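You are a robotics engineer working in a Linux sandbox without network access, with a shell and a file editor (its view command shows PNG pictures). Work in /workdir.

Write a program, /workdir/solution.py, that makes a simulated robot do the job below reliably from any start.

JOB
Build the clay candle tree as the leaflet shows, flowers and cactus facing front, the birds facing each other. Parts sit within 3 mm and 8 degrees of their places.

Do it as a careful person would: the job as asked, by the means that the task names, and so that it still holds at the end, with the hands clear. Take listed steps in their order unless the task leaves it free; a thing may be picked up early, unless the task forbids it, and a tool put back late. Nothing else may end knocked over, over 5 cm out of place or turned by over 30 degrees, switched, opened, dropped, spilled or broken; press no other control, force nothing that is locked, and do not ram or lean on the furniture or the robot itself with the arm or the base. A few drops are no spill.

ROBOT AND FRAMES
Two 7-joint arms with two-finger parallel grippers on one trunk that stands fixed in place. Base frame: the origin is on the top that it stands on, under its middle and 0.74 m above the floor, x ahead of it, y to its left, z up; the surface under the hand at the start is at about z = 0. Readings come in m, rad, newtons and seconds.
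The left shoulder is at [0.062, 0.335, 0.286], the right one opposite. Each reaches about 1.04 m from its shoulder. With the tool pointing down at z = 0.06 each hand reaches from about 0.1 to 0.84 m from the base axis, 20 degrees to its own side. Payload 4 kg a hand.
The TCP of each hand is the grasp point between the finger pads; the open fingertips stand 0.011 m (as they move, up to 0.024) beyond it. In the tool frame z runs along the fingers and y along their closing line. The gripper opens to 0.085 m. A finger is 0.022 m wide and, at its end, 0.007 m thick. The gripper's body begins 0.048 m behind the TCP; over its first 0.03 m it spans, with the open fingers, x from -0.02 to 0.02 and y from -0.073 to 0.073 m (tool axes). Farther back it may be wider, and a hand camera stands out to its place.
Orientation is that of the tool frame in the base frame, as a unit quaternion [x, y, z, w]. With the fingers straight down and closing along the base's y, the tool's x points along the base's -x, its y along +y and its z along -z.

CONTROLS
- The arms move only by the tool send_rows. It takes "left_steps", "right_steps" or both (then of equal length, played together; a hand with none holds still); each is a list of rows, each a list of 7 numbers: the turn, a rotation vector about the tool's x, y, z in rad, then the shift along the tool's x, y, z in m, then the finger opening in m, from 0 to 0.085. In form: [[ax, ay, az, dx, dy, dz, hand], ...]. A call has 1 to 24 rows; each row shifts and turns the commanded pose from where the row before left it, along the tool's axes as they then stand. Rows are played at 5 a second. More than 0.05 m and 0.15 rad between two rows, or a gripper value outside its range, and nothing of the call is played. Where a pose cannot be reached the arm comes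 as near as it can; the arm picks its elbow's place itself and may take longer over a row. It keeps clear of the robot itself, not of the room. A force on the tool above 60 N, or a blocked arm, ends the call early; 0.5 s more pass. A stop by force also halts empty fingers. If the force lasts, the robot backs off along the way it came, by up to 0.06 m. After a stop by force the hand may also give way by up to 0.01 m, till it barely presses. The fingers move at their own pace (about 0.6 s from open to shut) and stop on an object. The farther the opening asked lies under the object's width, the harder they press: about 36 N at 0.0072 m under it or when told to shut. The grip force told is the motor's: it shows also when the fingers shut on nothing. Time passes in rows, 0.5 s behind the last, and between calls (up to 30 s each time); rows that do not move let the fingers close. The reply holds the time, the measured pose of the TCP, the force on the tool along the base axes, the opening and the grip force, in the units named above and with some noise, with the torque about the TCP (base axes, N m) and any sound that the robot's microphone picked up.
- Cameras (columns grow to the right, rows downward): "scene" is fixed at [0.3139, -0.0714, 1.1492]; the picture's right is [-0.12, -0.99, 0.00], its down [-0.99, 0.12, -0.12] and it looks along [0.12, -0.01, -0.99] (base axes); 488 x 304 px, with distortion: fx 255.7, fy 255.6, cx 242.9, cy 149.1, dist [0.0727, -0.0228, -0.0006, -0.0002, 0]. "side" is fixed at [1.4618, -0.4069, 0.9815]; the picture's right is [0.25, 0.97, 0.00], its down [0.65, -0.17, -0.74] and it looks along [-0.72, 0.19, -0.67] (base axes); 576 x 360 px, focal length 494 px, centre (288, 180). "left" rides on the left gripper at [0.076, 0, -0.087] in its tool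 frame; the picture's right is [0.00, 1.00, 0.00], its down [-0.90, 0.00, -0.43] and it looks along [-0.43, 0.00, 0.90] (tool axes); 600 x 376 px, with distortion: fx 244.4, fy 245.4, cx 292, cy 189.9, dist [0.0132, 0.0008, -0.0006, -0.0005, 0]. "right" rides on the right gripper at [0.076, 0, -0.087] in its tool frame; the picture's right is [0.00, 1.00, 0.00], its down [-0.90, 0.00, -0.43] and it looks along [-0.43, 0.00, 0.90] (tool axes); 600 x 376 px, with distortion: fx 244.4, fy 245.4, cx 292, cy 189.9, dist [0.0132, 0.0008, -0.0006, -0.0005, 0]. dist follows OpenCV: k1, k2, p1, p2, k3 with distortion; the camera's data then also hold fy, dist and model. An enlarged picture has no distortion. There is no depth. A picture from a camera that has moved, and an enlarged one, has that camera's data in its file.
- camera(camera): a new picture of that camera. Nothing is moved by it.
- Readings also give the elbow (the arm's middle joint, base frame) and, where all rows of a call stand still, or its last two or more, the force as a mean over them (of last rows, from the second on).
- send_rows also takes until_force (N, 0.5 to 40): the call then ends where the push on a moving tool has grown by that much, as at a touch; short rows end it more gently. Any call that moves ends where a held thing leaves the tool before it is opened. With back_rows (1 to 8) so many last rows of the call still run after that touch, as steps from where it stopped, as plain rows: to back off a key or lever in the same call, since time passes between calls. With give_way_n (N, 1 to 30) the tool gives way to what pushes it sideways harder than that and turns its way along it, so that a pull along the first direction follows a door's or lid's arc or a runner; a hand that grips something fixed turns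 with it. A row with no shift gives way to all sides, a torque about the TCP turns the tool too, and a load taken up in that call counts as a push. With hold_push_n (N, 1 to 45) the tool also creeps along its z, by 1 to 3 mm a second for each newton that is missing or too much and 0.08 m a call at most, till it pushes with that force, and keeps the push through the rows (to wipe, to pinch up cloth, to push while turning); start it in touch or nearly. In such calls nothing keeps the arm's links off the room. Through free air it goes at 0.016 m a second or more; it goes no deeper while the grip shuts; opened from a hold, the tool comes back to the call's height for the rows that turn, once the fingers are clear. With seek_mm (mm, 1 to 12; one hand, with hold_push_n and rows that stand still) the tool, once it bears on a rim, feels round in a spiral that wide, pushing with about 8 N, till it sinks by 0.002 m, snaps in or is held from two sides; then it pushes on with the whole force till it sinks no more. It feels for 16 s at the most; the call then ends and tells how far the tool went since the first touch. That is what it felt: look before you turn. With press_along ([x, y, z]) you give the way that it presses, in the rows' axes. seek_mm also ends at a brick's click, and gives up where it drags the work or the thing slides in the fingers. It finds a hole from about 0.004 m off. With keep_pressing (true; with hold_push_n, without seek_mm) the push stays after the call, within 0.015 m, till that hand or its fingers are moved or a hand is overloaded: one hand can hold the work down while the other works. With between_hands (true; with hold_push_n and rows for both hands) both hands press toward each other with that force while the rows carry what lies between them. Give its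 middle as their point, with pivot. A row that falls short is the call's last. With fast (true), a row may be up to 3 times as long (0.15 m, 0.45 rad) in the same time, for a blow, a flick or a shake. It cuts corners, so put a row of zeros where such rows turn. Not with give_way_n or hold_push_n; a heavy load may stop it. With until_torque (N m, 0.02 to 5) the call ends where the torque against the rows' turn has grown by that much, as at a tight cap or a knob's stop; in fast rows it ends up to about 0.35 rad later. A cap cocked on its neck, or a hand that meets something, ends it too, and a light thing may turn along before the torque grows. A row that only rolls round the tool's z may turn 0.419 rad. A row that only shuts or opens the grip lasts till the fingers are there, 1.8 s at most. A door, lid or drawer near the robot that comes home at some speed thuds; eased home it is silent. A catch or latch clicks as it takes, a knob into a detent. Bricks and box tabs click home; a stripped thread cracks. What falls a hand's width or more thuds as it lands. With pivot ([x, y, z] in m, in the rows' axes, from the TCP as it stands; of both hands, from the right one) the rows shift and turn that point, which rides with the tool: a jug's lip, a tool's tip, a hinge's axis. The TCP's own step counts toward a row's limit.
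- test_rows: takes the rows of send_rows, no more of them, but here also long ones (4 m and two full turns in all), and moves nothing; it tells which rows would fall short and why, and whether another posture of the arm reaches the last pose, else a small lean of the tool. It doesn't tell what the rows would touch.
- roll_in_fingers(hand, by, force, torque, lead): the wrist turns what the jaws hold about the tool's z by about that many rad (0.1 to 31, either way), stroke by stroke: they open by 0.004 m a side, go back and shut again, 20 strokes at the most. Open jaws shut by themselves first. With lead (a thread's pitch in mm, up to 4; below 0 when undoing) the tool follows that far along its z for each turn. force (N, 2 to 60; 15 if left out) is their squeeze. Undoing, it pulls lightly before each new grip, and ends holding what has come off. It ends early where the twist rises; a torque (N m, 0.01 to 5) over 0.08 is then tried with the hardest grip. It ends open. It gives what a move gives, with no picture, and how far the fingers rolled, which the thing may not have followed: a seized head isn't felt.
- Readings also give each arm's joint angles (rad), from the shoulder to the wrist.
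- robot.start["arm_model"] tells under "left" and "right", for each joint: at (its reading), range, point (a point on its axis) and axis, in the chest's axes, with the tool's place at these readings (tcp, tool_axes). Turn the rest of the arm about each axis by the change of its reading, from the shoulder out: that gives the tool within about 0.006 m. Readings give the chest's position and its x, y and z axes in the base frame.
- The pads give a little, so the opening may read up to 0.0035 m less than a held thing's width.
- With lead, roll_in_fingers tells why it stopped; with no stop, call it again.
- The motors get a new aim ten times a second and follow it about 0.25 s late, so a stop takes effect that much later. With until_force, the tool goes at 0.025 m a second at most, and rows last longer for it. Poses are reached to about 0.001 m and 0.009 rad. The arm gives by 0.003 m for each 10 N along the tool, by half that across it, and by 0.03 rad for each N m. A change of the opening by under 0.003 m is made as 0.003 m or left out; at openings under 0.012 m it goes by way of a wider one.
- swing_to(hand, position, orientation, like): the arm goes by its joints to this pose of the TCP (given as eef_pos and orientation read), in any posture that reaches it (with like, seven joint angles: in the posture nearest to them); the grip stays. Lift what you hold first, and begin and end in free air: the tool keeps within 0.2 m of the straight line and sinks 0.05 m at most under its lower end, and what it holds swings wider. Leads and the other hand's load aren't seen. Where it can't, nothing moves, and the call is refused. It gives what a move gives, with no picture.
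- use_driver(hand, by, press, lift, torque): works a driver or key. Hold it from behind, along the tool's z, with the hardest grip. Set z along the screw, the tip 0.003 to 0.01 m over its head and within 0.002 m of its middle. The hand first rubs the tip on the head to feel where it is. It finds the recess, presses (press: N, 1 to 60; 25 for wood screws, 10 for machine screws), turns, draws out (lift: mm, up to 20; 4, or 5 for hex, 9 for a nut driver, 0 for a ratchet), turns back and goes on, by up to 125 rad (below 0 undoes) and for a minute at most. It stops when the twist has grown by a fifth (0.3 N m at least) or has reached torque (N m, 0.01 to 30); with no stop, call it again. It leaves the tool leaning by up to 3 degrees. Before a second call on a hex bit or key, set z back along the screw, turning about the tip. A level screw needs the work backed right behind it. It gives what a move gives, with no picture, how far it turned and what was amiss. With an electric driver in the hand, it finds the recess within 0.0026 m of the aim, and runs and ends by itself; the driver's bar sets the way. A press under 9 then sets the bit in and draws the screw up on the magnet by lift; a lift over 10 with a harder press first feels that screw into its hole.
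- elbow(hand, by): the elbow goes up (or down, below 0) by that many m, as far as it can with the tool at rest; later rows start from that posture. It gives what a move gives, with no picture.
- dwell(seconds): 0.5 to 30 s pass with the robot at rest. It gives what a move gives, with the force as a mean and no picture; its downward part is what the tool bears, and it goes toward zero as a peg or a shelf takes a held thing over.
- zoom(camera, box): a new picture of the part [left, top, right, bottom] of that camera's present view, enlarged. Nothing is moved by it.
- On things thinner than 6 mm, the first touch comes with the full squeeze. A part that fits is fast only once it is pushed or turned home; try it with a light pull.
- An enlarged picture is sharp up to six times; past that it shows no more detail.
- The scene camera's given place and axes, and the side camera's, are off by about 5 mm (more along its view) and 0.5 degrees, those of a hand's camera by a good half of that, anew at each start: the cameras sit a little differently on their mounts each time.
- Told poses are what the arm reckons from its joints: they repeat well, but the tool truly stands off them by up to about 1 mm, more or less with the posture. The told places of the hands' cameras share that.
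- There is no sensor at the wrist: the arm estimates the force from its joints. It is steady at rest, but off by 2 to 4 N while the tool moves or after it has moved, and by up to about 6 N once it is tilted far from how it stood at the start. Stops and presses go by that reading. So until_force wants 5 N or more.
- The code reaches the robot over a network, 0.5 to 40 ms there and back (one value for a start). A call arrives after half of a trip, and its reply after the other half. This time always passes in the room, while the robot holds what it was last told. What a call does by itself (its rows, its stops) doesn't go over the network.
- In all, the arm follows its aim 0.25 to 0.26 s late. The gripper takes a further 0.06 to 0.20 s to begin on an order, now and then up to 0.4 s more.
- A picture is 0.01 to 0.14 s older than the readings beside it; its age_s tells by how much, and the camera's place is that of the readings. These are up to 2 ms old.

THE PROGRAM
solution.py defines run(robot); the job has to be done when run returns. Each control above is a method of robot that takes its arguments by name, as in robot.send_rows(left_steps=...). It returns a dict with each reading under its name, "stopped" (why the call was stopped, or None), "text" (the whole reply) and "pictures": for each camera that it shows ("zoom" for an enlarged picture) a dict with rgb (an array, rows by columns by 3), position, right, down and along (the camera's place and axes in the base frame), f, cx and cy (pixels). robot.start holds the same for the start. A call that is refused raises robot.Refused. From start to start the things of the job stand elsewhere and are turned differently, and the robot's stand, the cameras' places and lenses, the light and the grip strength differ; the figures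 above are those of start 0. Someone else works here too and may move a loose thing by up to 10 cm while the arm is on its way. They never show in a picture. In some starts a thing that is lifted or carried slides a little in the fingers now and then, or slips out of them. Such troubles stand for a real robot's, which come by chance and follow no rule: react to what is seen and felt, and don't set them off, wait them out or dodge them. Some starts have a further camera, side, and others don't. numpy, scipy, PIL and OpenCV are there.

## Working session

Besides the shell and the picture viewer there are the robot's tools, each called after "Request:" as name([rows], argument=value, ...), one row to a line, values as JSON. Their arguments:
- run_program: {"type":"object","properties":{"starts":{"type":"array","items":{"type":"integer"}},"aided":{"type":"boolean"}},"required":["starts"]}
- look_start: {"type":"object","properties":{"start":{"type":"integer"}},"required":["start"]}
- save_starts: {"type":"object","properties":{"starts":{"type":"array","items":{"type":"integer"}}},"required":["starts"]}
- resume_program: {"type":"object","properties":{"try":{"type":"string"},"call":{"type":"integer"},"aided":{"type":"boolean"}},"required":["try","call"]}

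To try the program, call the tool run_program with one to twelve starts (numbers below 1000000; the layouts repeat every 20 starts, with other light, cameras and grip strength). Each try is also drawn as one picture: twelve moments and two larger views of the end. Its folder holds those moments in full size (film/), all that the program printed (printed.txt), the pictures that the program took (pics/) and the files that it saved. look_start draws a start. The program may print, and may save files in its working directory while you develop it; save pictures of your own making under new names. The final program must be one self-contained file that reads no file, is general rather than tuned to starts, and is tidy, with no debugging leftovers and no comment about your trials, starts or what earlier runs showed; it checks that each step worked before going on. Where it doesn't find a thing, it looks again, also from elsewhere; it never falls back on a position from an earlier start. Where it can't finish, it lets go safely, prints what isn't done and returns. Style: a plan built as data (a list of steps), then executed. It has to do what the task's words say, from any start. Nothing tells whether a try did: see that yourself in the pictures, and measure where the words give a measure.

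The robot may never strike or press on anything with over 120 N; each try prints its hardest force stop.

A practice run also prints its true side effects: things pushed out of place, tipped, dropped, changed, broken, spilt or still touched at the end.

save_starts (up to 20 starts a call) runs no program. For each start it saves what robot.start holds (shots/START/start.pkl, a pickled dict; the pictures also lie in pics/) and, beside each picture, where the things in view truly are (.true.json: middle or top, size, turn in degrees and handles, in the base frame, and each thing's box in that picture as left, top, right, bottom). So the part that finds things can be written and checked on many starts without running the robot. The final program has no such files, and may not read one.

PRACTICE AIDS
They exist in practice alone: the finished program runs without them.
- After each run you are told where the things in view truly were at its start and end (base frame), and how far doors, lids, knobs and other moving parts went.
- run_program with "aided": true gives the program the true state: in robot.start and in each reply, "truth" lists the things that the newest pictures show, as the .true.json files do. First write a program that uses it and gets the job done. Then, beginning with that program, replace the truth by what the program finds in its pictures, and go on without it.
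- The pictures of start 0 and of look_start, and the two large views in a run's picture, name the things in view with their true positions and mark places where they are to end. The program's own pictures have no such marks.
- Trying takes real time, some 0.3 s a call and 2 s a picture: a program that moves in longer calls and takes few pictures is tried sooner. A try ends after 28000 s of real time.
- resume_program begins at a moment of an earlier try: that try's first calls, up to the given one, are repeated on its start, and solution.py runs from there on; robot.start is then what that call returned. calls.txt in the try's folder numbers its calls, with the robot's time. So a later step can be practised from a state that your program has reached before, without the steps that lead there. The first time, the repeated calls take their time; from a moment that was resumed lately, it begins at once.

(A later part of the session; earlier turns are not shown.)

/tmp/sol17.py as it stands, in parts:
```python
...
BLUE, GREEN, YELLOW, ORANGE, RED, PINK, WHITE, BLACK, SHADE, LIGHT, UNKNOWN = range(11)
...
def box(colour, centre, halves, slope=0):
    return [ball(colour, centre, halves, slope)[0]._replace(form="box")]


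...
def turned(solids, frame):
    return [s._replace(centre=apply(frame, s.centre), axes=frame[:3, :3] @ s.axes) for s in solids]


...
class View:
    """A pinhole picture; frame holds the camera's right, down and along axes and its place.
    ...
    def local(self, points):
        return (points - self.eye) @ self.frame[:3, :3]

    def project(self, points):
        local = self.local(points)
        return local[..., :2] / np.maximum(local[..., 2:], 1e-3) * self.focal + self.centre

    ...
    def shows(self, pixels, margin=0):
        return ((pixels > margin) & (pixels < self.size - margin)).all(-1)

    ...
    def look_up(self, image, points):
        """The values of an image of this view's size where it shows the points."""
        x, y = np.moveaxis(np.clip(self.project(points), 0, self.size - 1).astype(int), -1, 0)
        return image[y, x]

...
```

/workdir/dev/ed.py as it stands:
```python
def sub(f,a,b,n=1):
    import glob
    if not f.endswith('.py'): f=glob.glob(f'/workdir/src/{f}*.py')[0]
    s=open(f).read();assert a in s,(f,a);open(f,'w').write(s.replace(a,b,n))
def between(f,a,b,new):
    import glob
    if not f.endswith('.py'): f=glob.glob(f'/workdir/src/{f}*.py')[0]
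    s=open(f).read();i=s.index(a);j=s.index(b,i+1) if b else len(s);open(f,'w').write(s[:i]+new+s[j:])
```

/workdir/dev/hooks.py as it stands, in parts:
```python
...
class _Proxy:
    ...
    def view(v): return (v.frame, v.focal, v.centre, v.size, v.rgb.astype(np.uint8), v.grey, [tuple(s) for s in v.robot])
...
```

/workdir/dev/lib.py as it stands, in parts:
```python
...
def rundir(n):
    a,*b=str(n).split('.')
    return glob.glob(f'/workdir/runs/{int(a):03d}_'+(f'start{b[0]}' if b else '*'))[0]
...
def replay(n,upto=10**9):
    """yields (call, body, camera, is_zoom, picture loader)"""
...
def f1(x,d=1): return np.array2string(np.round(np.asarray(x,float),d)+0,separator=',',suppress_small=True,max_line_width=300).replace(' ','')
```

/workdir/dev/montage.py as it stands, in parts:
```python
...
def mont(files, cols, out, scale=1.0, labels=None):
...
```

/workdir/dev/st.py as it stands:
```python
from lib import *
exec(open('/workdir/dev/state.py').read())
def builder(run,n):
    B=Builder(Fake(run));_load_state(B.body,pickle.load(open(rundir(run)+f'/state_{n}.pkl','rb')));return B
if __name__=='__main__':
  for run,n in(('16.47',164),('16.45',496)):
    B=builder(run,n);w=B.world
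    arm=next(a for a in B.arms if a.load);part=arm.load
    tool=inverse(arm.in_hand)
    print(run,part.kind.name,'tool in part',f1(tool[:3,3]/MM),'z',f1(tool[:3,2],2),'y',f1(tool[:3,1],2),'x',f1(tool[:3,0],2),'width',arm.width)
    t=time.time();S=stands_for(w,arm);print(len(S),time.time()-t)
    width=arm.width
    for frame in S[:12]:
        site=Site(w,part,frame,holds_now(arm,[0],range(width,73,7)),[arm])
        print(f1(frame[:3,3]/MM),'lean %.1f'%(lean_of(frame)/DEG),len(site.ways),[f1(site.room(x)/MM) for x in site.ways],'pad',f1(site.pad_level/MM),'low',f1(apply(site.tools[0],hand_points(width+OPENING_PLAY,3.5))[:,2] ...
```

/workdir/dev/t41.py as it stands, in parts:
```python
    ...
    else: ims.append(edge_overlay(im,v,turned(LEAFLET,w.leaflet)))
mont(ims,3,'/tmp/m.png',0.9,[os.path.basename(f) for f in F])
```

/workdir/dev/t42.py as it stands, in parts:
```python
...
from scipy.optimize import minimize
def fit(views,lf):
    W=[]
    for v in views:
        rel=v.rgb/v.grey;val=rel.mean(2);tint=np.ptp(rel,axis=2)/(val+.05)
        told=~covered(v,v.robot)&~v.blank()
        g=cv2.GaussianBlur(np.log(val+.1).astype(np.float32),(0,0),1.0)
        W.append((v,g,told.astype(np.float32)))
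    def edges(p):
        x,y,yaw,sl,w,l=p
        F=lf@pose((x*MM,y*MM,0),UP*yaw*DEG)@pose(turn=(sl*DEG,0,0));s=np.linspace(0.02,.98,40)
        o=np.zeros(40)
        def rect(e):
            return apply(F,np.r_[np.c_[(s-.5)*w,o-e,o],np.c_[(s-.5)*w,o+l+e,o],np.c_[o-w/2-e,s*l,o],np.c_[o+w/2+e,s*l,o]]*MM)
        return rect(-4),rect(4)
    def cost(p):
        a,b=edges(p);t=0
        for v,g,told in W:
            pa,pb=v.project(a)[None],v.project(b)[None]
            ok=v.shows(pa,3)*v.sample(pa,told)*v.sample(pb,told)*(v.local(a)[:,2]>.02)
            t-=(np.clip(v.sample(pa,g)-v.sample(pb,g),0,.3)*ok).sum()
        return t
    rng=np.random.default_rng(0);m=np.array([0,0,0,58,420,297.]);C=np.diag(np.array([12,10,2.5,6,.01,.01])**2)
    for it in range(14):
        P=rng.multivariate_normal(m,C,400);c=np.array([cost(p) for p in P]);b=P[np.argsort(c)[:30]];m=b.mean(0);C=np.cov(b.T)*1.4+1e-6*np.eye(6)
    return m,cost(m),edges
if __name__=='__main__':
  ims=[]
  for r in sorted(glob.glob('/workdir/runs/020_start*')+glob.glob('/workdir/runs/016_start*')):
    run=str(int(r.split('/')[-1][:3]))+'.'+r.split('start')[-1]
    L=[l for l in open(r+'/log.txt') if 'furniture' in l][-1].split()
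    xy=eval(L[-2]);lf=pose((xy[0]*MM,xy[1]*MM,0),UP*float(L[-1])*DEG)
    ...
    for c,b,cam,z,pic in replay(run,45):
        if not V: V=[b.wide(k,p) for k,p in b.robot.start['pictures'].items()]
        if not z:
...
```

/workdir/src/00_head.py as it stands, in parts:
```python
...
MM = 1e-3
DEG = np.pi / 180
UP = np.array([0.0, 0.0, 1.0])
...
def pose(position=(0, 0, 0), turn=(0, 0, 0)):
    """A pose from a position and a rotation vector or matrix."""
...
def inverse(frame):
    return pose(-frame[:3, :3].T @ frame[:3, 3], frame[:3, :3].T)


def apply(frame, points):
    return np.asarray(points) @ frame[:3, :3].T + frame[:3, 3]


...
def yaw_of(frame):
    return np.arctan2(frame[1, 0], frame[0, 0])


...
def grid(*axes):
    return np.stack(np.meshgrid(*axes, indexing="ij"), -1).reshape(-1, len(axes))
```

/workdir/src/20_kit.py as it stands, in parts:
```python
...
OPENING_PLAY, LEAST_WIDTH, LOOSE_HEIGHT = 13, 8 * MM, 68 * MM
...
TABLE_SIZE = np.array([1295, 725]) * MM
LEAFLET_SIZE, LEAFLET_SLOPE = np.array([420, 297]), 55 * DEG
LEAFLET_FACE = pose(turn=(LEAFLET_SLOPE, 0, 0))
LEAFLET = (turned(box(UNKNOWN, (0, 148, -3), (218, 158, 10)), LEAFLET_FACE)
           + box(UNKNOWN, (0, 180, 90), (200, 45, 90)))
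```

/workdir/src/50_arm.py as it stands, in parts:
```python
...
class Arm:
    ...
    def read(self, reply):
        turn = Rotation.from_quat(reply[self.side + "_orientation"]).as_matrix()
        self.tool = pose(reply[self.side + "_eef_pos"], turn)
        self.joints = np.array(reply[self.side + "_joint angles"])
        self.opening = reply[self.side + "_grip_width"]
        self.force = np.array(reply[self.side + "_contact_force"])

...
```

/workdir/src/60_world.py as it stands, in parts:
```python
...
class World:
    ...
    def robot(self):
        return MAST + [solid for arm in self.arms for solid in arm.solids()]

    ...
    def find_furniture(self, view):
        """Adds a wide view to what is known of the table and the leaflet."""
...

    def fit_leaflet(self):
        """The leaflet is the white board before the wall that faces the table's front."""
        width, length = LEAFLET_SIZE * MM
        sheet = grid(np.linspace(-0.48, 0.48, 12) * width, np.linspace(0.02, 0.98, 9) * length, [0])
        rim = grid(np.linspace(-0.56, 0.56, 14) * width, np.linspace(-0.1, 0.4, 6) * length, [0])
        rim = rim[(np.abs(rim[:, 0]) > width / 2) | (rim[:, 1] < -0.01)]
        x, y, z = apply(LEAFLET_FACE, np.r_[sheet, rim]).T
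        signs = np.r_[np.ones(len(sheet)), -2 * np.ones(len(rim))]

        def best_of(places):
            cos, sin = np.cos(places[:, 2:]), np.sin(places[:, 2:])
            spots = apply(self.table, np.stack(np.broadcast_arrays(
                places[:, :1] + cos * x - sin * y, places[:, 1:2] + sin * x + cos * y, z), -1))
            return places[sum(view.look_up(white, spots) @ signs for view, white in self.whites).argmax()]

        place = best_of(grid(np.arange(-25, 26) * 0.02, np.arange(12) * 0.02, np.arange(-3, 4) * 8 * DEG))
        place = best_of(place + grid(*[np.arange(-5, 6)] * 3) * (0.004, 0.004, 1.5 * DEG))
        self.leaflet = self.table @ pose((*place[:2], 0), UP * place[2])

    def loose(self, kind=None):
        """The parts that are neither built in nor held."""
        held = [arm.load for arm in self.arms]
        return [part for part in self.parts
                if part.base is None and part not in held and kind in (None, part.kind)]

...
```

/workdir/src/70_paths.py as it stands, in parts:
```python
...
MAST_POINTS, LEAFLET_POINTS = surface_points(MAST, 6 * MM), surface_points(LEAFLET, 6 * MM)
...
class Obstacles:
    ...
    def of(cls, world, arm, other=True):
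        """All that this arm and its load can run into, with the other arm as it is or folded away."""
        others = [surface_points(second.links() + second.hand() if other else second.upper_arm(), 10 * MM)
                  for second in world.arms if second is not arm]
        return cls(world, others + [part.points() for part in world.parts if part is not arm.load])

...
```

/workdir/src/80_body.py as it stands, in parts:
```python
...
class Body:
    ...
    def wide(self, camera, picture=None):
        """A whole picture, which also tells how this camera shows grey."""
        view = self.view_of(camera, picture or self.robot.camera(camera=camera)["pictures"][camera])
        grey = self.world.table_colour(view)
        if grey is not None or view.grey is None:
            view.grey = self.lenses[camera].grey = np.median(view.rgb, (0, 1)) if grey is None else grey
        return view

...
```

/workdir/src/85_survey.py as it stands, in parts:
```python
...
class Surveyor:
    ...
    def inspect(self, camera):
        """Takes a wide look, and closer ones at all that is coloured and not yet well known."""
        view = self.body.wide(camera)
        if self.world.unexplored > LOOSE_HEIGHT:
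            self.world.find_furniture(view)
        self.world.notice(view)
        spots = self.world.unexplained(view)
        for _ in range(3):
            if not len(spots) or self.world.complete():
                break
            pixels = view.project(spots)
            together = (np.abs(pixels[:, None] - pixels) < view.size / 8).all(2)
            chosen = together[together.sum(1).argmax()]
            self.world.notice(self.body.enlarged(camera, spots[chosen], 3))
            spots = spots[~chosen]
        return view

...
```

```bash
cd /workdir; cat > dev/t43.py <<'E'
from st import *
import t42
src=open('/workdir/dev/t42.py').read().split("if __name__")[0].replace("[12,10,2.5,6,.01,.01]","[8,8,1.5,3,6,6]").replace("0,0,0,58,420,297.","x0,y0,a0,61,420,297.").replace("def fit(views,lf)","def fit(views,lf,x0,y0,a0)").replace("range(14)","range(22)").replace("rect(-4),rect(4)","rect(-2.5),rect(2.5)")
exec(src)
ims=[]
for run,p in (('16.44',(10,2,-.8)),('16.56',(-5.5,5,0)),('20.84',(-9.6,14,-3.7)),('20.87',(13.7,-2,-.4)),('20.80',(-2,18,2.6)),('16.43',(6,0,0)),('20.91',(-11,-5,-1.4)),('20.98',(8,10,1))):
    r=rundir(run)
    L=[l for l in open(r+'/log.txt') if 'furniture' in l][-1].split()
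    xy=eval(L[-2]);lf=pose((xy[0]*MM,xy[1]*MM,0),UP*float(L[-1])*DEG)
    V=[]
    for c,b,cam,z,pic in replay(run,420):
        if not V: V=[b.wide(k,p) for k,p in b.robot.start['pictures'].items()]
        if not z and cam!='scene':
            v=View.of(pic(),b.lenses[cam].grey,b.world.robot())
            P=apply(lf,LEAFLET_POINTS)
            if (v.shows(v.project(P))&(v.local(P)[:,2]>.02)).mean()>.3: V.append(v)
    V=V[:4]+sorted(V[4:],key=lambda v:np.linalg.norm(v.eye-apply(lf,(0,.08,.12))))[:7]
    m,c,e=fit(V,lf,*p);print(run,len(V),f1(m),'%.0f'%c,flush=True)
    a,b=e(m)
    for v in (V[0],V[4],V[5])[1:]:
        im=np.ascontiguousarray(v.rgb[...,::-1].astype(np.uint8));P=(a+b)/2
        for x,y in v.project(P[v.local(P)[:,2]>.02]): cv2.circle(im,(int(np.clip(x,-9,999)),int(np.clip(y,-9,999))),1,(0,0,255),-1)
        ims.append(im)
mont(ims,4,'/tmp/m.png',0.7)
E
cd dev; timeout 570 ../py t43.py
```

```text
16.44 11 [9.5,-0.2,-1.7,60.3,419.2,310.6] -106
16.56 10 [-5.2,9.8,-1.6,61.9,425.9,298.8] -112
20.84 11 [-8.1,13.5,-2.5,62.3,420.,303.5] -129
20.87 9 [7.,-1.8,-0.3,62.,425.,278.1] -105
20.80 11 [-1.8,20.8,2.7,62.2,421.5,255.9] -113
16.43 10 [0.6,0.9,-0.1,59.8,418.5,308.] -106
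20.91 10 [-16.9,-15.7,-0.9,59.5,421.4,313.] -73
20.98 11 [7.5,32.4,1.4,60.9,422.2,189.5] -126
```

View /tmp/m.png

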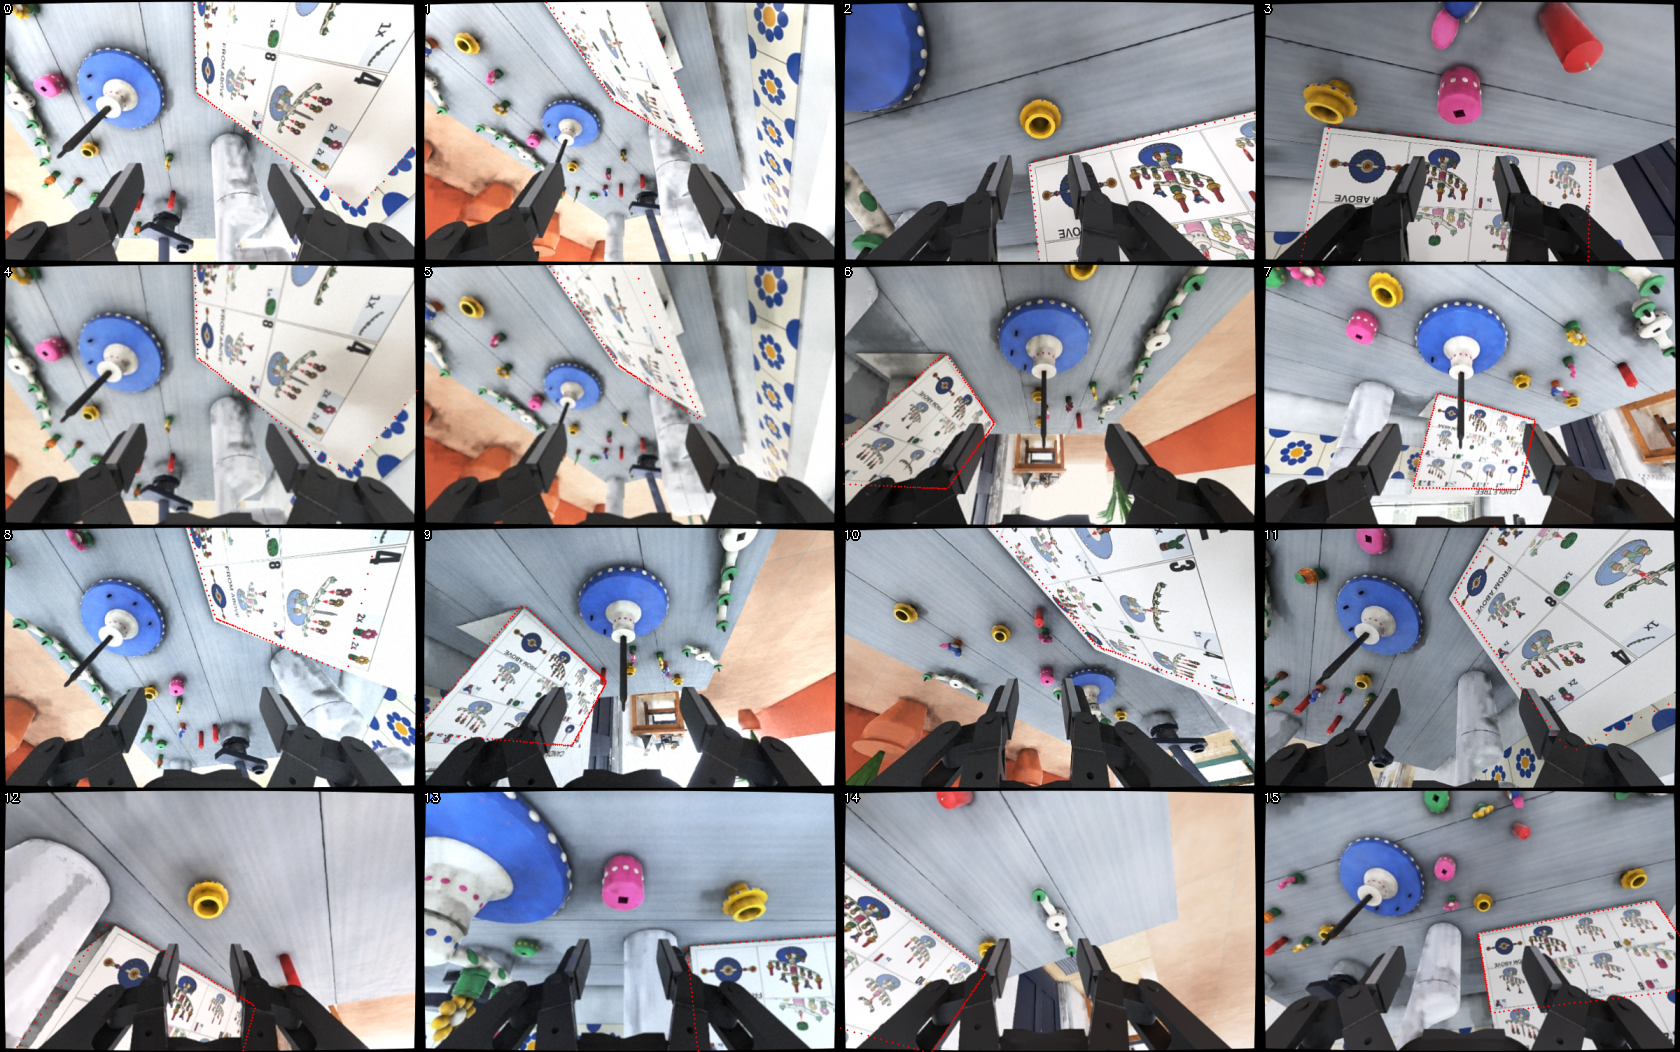

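```bash
cd /workdir; for p in 84:244 89:282 89:483 99:162 99:316; do s=${p%:*}; n=${p#*:}; echo "== $p"; awk -v n=$n '$1>=n-3 && $1<=n+9' runs/020_start$s/log.txt | grep -v -E "fit |judge|SETBACK" | cut -c1-140 | head -11; done
```

```text
== 84:244
 241  364.3   grip r 0 -> 0.0374 drift [0.,0.1,-0.3][0.,0.,0.]
 243  365.9   straight r 61.4 err [0.,0.1,0.4] [-0.1,0.,-0.] F [-1.5,0.2,-1.2] 
 244  369.3 STOPPED swing_to stopped (right hand): the held thing left the tool; the commanded pose is now the measured one
 244  369.3 NOTE miss tall_bead[394,-252]0.60
 244  369.3 NOTE review 8
 245  380.2 EVENT tall bead [409.,-356.,20.] -> [406.,-359.,19.] yaw -167.0 -169.0 tilt 90
 245  380.2   swing r [-0.99,-0.01,0.,2.29,-0.57,1.23,-0.81] off 0.25 [279.,-373.,249.]
 247  385.6   swing r [-0.35,-0.23,0.,2.14,-0.26,1.13,-1.91] off 0.03 [304.,-340.,293.]
 248  385.6   notice +tall_bead[403,-381]0.60L
 249  385.6 STEP tall bead cpu 108
 249  385.6 NOTE make_room tall_bead[403,-381]0.60L 1
== 89:282
 279  458.9   grip r 0 -> 0.038 drift [0.1,-0.1,-0.2][-0.,0.1,0.]
 281  460.3 STOPPED send_rows stopped in row 4 (right hand): the held thing left the tool; the commanded pose is now the measured one
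 281  460.3   straight r 62.1 err [0.5,0.7,0.5] [-0.1,-0.4,0.1] F [-0.6,0.6,1.2] 
 282  465.5 NOTE miss tall_bead[396,-278]0.60
 282  465.5 NOTE review 8
 283  472.1   swing r [-0.68,0.03,0.,2.24,-0.69,1.09,-1.01] off 0.23 [346.,-336.,250.]
 285  476.6   swing r [-0.47,-0.2,0.,2.11,-0.27,1.15,-1.79] off 0.01 [308.,-368.,293.]
 286  476.6   notice -short_bough[596,-358]0.60 +tall_bead[309,-431]0.60 +cup[733,-512]0.33L
 287  476.6   notice +short_bough[734,-401]0.54
 287  476.6 STEP tall bead cpu 150
 287  476.6   grip r 0 -> 0.0 drift [0.,0.,0.][0.,0.,0.]
== 89:483
 480  775.5   straight r 55.6 err [0.2,0.2,-0.5] [0.,0.1,-0.1] F [-0.2,0.4,1.4] {'until_force': 8}
 481  776.7   grip r 0 -> 0.0272 drift [0.,0.,0.][-0.1,0.1,-0.]
 483  778.1 STOPPED send_rows stopped in row 3 (right hand): the held thing left the tool; the commanded pose is now the measured one
 483  778.1 NOTE miss cup[588,-253]0.60
 483  778.1 NOTE review 15
 484  780.8   swing r [-0.2,0.45,0.,1.2,0.,1.5,1.67] off 0.01 [544.,-428.,331.]
 485  783.7   swing l [0.67,0.35,0.,1.69,-0.67,0.81,-1.83] off 0.01 [394.,-111.,283.]
 487  788.5   swing l [0.2,0.45,0.,1.2,0.,1.5,-1.83] off 0.02 [544.,231.,330.]
 488  793.1   swing r [0.39,0.64,0.,1.32,0.16,1.59,0.36] off 0.02 [468.,-214.,224.]
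 491  797.1   swing r [0.49,0.74,0.,0.85,0.23,1.68,1.09] off 0.03 [587.,-128.,292.]
 492  797.1   notice +cup[588,-237]0.60L
== 99:162
 159  260.3   straight r 77.7 err [0.1,-0.3,-0.5] [0.,-0.,0.] F [1.9,1.6,1.1] {'until_force': 8}
 160  262.0   grip r 0 -> 0.038 drift [-0.,0.1,-0.2][0.,0.,0.]
 162  263.5 STOPPED send_rows stopped in row 4 (right hand): the held thing left the tool; the commanded pose is now the measured one
 162  263.5 NOTE miss long_bough[440,49]0.60
 163  266.5   swing r [0.4,0.45,0.,1.2,0.,1.5,-2.12] off 0.04 [514.,-137.,331.]
 164  268.4   swing l [0.18,0.35,0.,1.51,-0.27,1.32,-1.41] off 0.01 [476.,173.,295.]
 165  268.4   notice +long_bough[436,43]0.60
 165  268.4 STEP long bough cpu 89
 165  268.4   grip r 0 -> 0.0 drift [0.,0.,0.][0.,0.,0.]
 166  275.6   swing l [-0.2,0.45,0.,1.2,0.,1.5,-1.42] off 0.01 [544.,427.,331.]
 167  278.3   swing r [1.07,0.84,0.,1.39,0.54,1.17,-2.19] off 0.02 [431.,48.,108.]
== 99:316
 313  531.6   straight r 68.8 err [-0.1,0.2,-0.6] [-0.,0.1,-0.1] F [0.,-0.1,-1.1] {'until_force': 8}
 314  533.3   grip r 0 -> 0.038 drift [-0.,0.,-0.3][-0.1,0.1,0.]
 316  534.9 STOPPED send_rows stopped in row 4 (right hand): the held thing left the tool; the commanded pose is now the measured one
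 316  534.9 NOTE miss short_bough[642,-196]0.60
 317  539.3   swing r [-0.13,0.7,0.,0.95,-0.26,1.53,-1.43] off 0.03 [639.,-324.,287.]
 318  539.3   notice +short_bough[640,-183]0.56
 318  539.3 STEP short bough cpu 182
 318  539.3   grip r 0 -> 0.0 drift [0.,0.,0.][0.,0.,0.]
 319  545.4   swing r [0.25,0.87,0.,1.19,-0.,1.07,-0.27] off 0.00 [640.,-183.,96.]
 320  546.9   grip r 0.051000000000000004 -> 0.0516 drift [0.,0.3,-0.9][0.,0.,0.]
 322  546.9   grip r 0.051000000000000004 -> 0.0516 drift [0.,0.,0.][0.,0.,0.]
```

```bash
cd /workdir; show(){ echo "== $1 $2-$3"; awk -v a=$2 -v b=$3 '$1>=a && $1<=b' runs/020_start$1/log.txt | grep -v -E "${4:-XXX}" | cut -c1-150; }; show 89 70 86 "grip"; show 89 180 188 grip; show 92 246 256 grip;  show 94 398 408 swing; show 99 360 368 grip
```

```text
== 89 70-86
  72  121.8   fit pineapple 1 agree 0.81 moved [2.1,6.8,-0.][0.,-0.,0.] at [71.,-111.7,-0.] yaw -0.0 lean 0.0
  73  125.4   swing r [0.88,0.32,-0.6,2.35,0.11,0.66,2.37] off 0.04 [72.,-110.,115.]
  75  125.4   fit pineapple 1 agree 0.68 moved [-0.1,-0.3,-0.1][0.,-0.,0.] at [70.7,-111.9,-0.1] yaw -0.0 lean 0.0
  76  128.3   swing r [0.54,0.5,-1.1,2.34,0.47,0.74,1.94] off 0.02 [72.,-110.,115.]
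  78  128.3   fit pineapple 1 agree 0.74 moved [0.4,-0.,-0.1][0.,-0.,0.] at [70.9,-111.2,-0.1] yaw -0.0 lean 0.0
  79  131.4   swing r [0.67,0.43,-0.92,2.34,0.34,0.72,2.09] off 0.03 [71.,-117.,112.]
  80  132.9   swing r [0.88,0.32,-0.6,2.35,0.11,0.66,2.37] off 0.04 [72.,-110.,115.]
  82  132.9   fit pineapple 1 agree 0.72 moved [0.4,0.,-0.1][0.,-0.,0.] at [70.6,-111.7,-0.1] yaw -0.0 lean 0.0
  83  135.9   swing r [0.54,0.5,-1.1,2.34,0.47,0.74,1.94] off 0.02 [72.,-111.,116.]
  85  135.9   fit pineapple 1 agree 0.74 moved [0.4,0.4,-0.1][0.,-0.,0.] at [71.,-111.3,-0.2] yaw -0.0 lean 0.1
  85  135.9 SETBACK the pineapple does not keep still
  85  135.9 STEP left pineapple cpu 58
  86  142.8   swing r [0.54,0.5,-1.1,2.34,0.47,0.74,1.94] off 0.01 [73.,-110.,115.]
== 89 180-188
 180  299.0   straight l 69.6 err [0.1,0.7,-0.1] [0.2,-0.1,0.2] F [0.7,-0.6,-0.6] 
 181  299.0   fit yellow flower 1 agree 0.99 moved [-0.1,0.5,0.5][0.,0.1,-1.9] at [362.4,-264.5,97.] yaw -130.0 lean 0.1
 181  299.0   judge left yellow flower 0 [-0.1,0.5,0.5][0.,0.1,-1.8] sway 0.1 true [-0.4,-0.5,0.7] yaw -0.0 tilt 0
 181  299.0 PLACED left yellow flower true [-0.4,-0.5,0.7] yaw -0.0 tilt 0 base [0.3,-0.7,0.2] yaw 0.2 tilt 0
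 181  299.0 STEP right yellow flower cpu 106
 183  305.7   swing l [1.03,0.86,0.,0.78,-0.15,1.4,-2.17] off 0.01 [363.,-262.,235.]
 184  308.7   swing l [0.2,0.05,0.,1.4,0.,1.7,-2.15] off 0.03 [384.,264.,435.]
 185  322.4   swing r [0.2,1.09,0.,0.97,0.29,1.72,-2.74] off 0.00 [539.,-321.,97.]
 187  322.4   fit yellow flower 1 agree 0.99 moved [-1.4,-1.2,0.1][-0.,-0.,-9.1] at [530.3,-328.9,0.1] yaw 13.4 lean 0.0
 187  322.4 SETBACK there is no way to take the yellow flower
 187  322.4 STEP right yellow flower cpu 113
 188  330.9   swing r [0.12,0.88,0.,1.23,0.18,1.43,-2.2] off 0.01 [539.,-324.,111.]
== 92 246-256
 246  399.1   fit pink flower 1 agree 0.78 moved [0.2,0.4,0.][0.1,0.,0.2] at [424.9,-208.6,0.1] yaw 29.6 lean 0.1
 247  400.3   straight r 0.8 err [0.,-0.5,-0.2] [-0.2,0.,0.2] F [-0.7,0.7,1.4] 
 248  403.5   straight r 68.4 err [-0.2,-0.4,-0.5] [-0.2,0.,0.2] F [1.2,-1.3,4.1] {'until_force': 8}
 250  404.4   fit pink flower 1 agree 0.69 moved [0.4,-0.3,-0.1][-0.,0.,0.] at [425.4,-208.6,-0.1] yaw 29.6 lean 0.1
 251  406.0   straight r 69.0 err [-0.1,0.2,0.6] [-0.2,0.,0.2] F [0.5,0.4,1.6] 
 252  408.7   swing r [0.,0.1,0.,2.14,0.01,0.89,-0.41] off 0.05 [352.,-330.,201.]
 253  408.7   in hand [0.8,-0.1,26.6] change [0.,0.,0.][0.,0.,0.] true [-0.4,0.4,4.3] yaw 21.5 tilt 2 foot [0.3,0.9,0.7] yaw -0.4 tilt 0 alike 0.21
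 253  408.7 SETBACK the pink flower has shifted too far in the fingers
 253  408.7 NOTE put_down pink flower 0
 254  415.1   swing r [0.04,0.62,0.,1.75,0.,0.78,-0.94] off 0.01 [522.,-311.,95.]
 255  415.1   in hand [-0.,0.4,23.1] change [-0.8,-0.4,3.5][0.,-1.,16.] true [0.6,0.6,0.6] yaw 5.4 tilt 1 foot [0.3,0.9,0.7] yaw -0.4 tilt 0 alike 0.2
 255  415.1 SETBACK there is no way to set the pink flower down
 255  415.1 NOTE put_down pink flower 0
 256  419.6   swing r [0.12,0.49,0.,1.83,0.01,0.8,-0.87] off 0.01 [488.,-283.,132.]
== 94 398-408
 399  657.9   fit cup 1 agree 0.91 moved [0.1,-0.2,0.2][-0.,0.,0.] at [-82.6,73.5,0.2] yaw -0.0 lean 0.0
 399  657.9   grip r 0.041 -> 0.0407 drift [0.,0.,0.][0.,0.,0.]
 400  659.3   straight r 2.2 err [0.3,-0.1,0.] [0.1,-0.,-0.2] F [0.2,-1.6,3.] 
 401  662.1 EVENT candle cup [-83.,73.,18.] -> [-107.,165.,18.] yaw 0.0 2.0 tilt 0
 401  662.1   straight r 56.1 err [-0.2,-0.4,-0.5] [0.1,-0.,-0.1] F [2.4,0.6,2.2] {'until_force': 8}
 402  663.2   grip r 0 -> 0.0 drift [-0.,0.1,0.1][0.,0.,0.]
 403  664.4   grip r 0.041 -> 0.0412 drift [-0.2,0.2,-1.1][0.,0.,0.]
 404  665.5   straight r 55.6 err [0.,-0.5,-0.1] [0.1,-0.,-0.1] F [0.6,-2.2,1.1] 
 404  665.5 SETBACK the fingers did not get hold of the cup
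 404  665.5 STEP left cup cpu 191
 404  665.5   grip r 0.041 -> 0.0412 drift [0.,0.,0.][0.,0.,0.]
 406  673.0   grip r 0.041 -> 0.0412 drift [0.,0.,0.][0.,0.,0.]
 407  673.0   notice -cup[-83,74]0.60 +cup[-107,166]0.60
 407  673.0 NOTE miss cup[-83,74]0.60
 407  673.0 SETBACK the cup is not where it was
 407  673.0 STEP left cup cpu 196
 407  673.0   grip r 0.041 -> 0.0412 drift [0.,0.,0.][0.,0.,0.]
== 99 360-368
 360  606.7   in hand [3.2,-0.1,27.1] change [-0.,0.1,-0.][0.2,-0.,0.1] true [-0.9,-0.7,0.1] yaw -0.1 tilt 0 foot [-0.5,-0.8,1.] yaw -0.2 tilt 0 alike
 362  609.5   straight r 59.3 err [-0.,-0.5,1.3] [-0.1,-0.2,-0.2] F [0.7,-1.4,-2.5] 
 363  609.5   fit short bead 1 agree 0.96 moved [0.4,-0.4,0.3][-0.5,0.2,0.] at [276.7,-161.7,170.4] yaw -38.9 lean 0.5
 363  609.5   judge short bead 0 [0.4,-0.4,0.3][-0.5,0.2,-0.2] sway 0.0 true [-0.7,-0.4,-0.4] yaw -0.1 tilt 0
 363  609.5 PLACED short bead true [-0.7,-0.4,-0.4] yaw -0.1 tilt 0 base [-0.5,-0.8,1.] yaw -0.2 tilt 0
 363  609.5 STEP left bird cpu 199
 365  616.5   swing r [-0.17,1.02,0.,1.14,-0.38,1.58,-0.5] off 0.01 [532.,-291.,93.]
 367  616.5   fit bird 1 agree 0.97 moved [-3.5,0.7,0.4][0.,-0.,-5.4] at [521.,-280.1,0.4] yaw 129.6 lean 0.0
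 367  616.5   fit bird 1 agree 0.98 moved [-1.3,0.4,0.4][-0.,-0.,-5.3] at [521.,-280.1,0.4] yaw 129.7 lean 0.0
 367  616.5   fit bird 1 agree 0.06 moved [-9.5,0.6,0.6][1.2,15.,0.7] at [474.4,-227.1,11.7] yaw -127.8 lean 92.8
 367  616.5   fit bird 1 agree 0.08 moved [7.,0.3,-2.2][1.7,-17.4,0.9] at [494.2,-220.3,11.8] yaw -17.2 lean 93.5
 367  616.5 SETBACK there is no way to take the bird
 367  616.5 STEP left bird cpu 205
 368  625.8   swing r [0.22,0.76,-0.,1.08,-0.34,1.71,-1.] off 0.03 [500.,-126.,243.]
```

```bash
cd /workdir; cat > /tmp/p.py <<'E'
import sys;sys.path.insert(0,'/workdir/dev')
from ed import *
sub('20','np.array([420, 297]), 55 * DEG','np.array([421, 302]), 61.5 * DEG')
between('20','LEAFLET = (turned',None,'''LEAFLET = (turned(box(UNKNOWN, (0, 153, -4), (218, 160, 11)), LEAFLET_FACE)
           + box(UNKNOWN, (0, 145, 100), (200, 40, 100)))
''')
between('60','    def fit_leaflet(self):','    def loose(self','''    def fit_leaflet(self):
        """The leaflet is the white board before the wall that faces the table's front."""
        width, length = LEAFLET_SIZE * MM

        def best_of(places, play):
            sheet = grid(np.linspace(-1, 1, 12) * (width / 2 - play), np.linspace(play, length - play, 12), [0])
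            beside = grid([-width / 2 - play, width / 2 + play], np.linspace(0, length / 2, 8), [0])
            before = grid(np.linspace(-1, 1, 12) * width / 2, [-play], [0])
            x, y, z = np.r_[apply(LEAFLET_FACE, np.r_[sheet, beside]), before].T
            signs = np.where(np.arange(len(x)) < len(sheet), 1, -2)
            cos, sin = np.cos(places[:, 2:]), np.sin(places[:, 2:])
            spots = apply(self.table, np.stack(np.broadcast_arrays(
                places[:, :1] + cos * x - sin * y, places[:, 1:2] + sin * x + cos * y, z), -1))
            return places[sum(view.look_up(white, spots) @ signs for view, white in self.whites).argmax()]

        place = best_of(grid(np.arange(-25, 26) * 0.02, np.arange(12) * 0.02, np.arange(-3, 4) * 8 * DEG), 0.02)
        for play in (0.01, 0.004):
            place = best_of(place + grid(*[np.linspace(-play, play, 9)] * 3) * (2.5, 2.5, 12), play)
        self.leaflet = self.table @ pose((*place[:2], 0), UP * place[2])

''')
sub('85','''        if self.world.unexplored > LOOSE_HEIGHT:
            self.world.find_furniture(view)''','''        if not self.world.built:
            self.world.find_furniture(view)''')
E
cd dev; ../py /tmp/p.py; cat > t44.py <<'E'
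from st import *
exec(open('/workdir/dev/t42.py').read().split("if __name__")[0].replace("[12,10,2.5,6,.01,.01]","[6,6,1.5,.01,.01,.01]").replace("0,0,0,58,420,297.","0,0,0,61.5,421,302.").replace("range(14)","range(8)").replace("rect(-4),rect(4)","rect(-3),rect(3)"))
for r in sorted(glob.glob('/workdir/runs/020_start*')+glob.glob('/workdir/runs/016_start*'))[int(sys.argv[1])::2]:
    run=str(int(r.split('/')[-1][:3]))+'.'+r.split('start')[-1]
    ready=int([l for l in open(r+'/log.txt') if 'READY' in l][0].split()[0])
    V=[];first=None;t=time.time()
    for c,b,cam,z,pic in replay(run,ready):
        if not z:
            v=b.wide(cam,pic());b.world.find_furniture(v)
            if cam=='scene': first=b.world.leaflet;tb=b.world.table
    w=b.world;t=time.time()-t
    m,c,e=fit([v for v,_ in w.whites],w.leaflet);d=inverse(w.leaflet)@first;dt=inverse(w.table)@tb
    print(run,len(w.whites),'ref',f1(m[:3]),'first',f1([*d[:2,3]/MM,yaw_of(d)/DEG]),'table',f1([*dt[:2,3]/MM,yaw_of(dt)/DEG]),'%.0fs'%t,flush=True)
E
(timeout 570 ../py t44.py 0 > /tmp/a0 & timeout 570 ../py t44.py 1 > /tmp/a1; wait); cat /tmp/a0 /tmp/a1
```

```text
16.43 11 ref [-0.8,3.8,-0.2] first [0.6,-0.7,-0.2] table [-7.6,-3.1,0.5] 13s
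16.45 11 ref [-1.,8.7,-2.4] first [2.6,-7.9,-4.7] table [-7.7,-2.2,0.5] 11s
16.51 11 ref [-17.3,9.3,-3.1] first [-224.2,-5.5,14.3] table [0.,0.,0.] 12s
16.54 11 ref [1.6,-1.6,-0.1] first [-0.8,0.1,0.2] table [0.1,5.8,0.5] 11s
16.56 11 ref [1.2,1.9,0.] first [-0.1,-1.2,0.] table [0.,0.,0.] 10s
16.58 12 ref [-0.7,16.6,-1.2] first [-113.4,-27.6,8.4] table [0.,0.,0.] 13s
20.80 11 ref [-0.9,9.9,-0.9] first [1.2,-1.8,-0.7] table [0.,-8.,0.] 12s
20.84 11 ref [-3.4,10.9,-1.4] first [2.2,-1.2,0.2] table [0.2,-4.6,-0.5] 11s
20.87 11 ref [1.1,-1.1,-0.1] first [4.3,1.3,0.3] table [8.,0.,0.] 11s
20.91 11 ref [4.3,9.2,3.5] first [-4.7,15.2,-0.4] table [5.9,4.1,-1.] 11s
20.94 11 ref [0.4,1.6,0.5] first [0.2,-10.8,1.] table [0.,8.,0.] 11s
20.98 11 ref [3.8,-1.2,0.7] first [2.5,-0.2,-0.3] table [0.,-24.,0.] 12s
16.44 11 ref [0.8,0.,0.7] first [6.7,-4.5,1.4] table [0.3,-1.,-1.] 12s
16.47 11 ref [-1.1,4.,-0.5] first [-3.9,-6.2,-3.1] table [0.,0.,0.] 11s
16.52 11 ref [-1.,-1.9,-0.5] first [8.8,-12.4,0.2] table [2.3,-2.2,-0.5] 12s
16.55 11 ref [0.5,2.4,0.6] first [0.,0.,0.] table [0.,0.,0.] 11s
16.57 11 ref [-2.5,4.,-0.5] first [-0.5,-1.3,-0.2] table [0.2,-3.,0.5] 11s
16.59 11 ref [-3.9,7.,-1.1] first [-7.3,4.9,0.7] table [-7.7,3.5,1.] 11s
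20.81 11 ref [-0.2,2.4,-0.4] first [-18.7,1.5,0.5] table [-8.3,-4.8,-0.5] 12s
20.85 14 ref [-2.4,5.1,-1.3] first [-0.1,-5.,-1.4] table [0.,0.,0.] 15s
20.89 11 ref [-6.6,15.6,0.8] first [0.9,1.,0.4] table [0.2,-9.2,-1.] 11s
20.92 11 ref [-0.2,3.9,-1.6] first [0.2,-1.5,-0.1] table [-0.8,1.4,-1.5] 11s
20.96 11 ref [2.1,2.8,-0.8] first [-2.5,0.1,0.] table [0.,0.,0.] 11s
20.99 14 ref [1.7,3.6,1.4] first [0.9,3.8,0.6] table [0.,0.,0.] 16s
```

```bash
cd /workdir; wc -l src/*.py; ls runs | tail -15; cat build.sh
```

```text
    98 src/00_head.py
    77 src/10_solids.py
   259 src/20_kit.py
   224 src/30_view.py
   182 src/40_measure.py
   129 src/50_arm.py
   294 src/60_world.py
   326 src/70_paths.py
   185 src/80_body.py
   248 src/85_survey.py
   326 src/90_builder.py
  2348 total
019_start26
019_start27
020_start80
020_start81
020_start84
020_start85
020_start87
020_start89
020_start91
020_start92
020_start94
020_start96
020_start98
020_start99
021_start91
#!/bin/bash
# build.sh [final] [extra python appended]
cd /workdir
cat src/*.py > solution.py
if [ "$1" != final ]; then cat dev/hooks.py >> solution.py; [ -n "$1" ] && printf '\n%s\n' "$1" >> solution.py; fi
python3 -c "exec(open('solution.py').read())" && wc -l solution.py
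```

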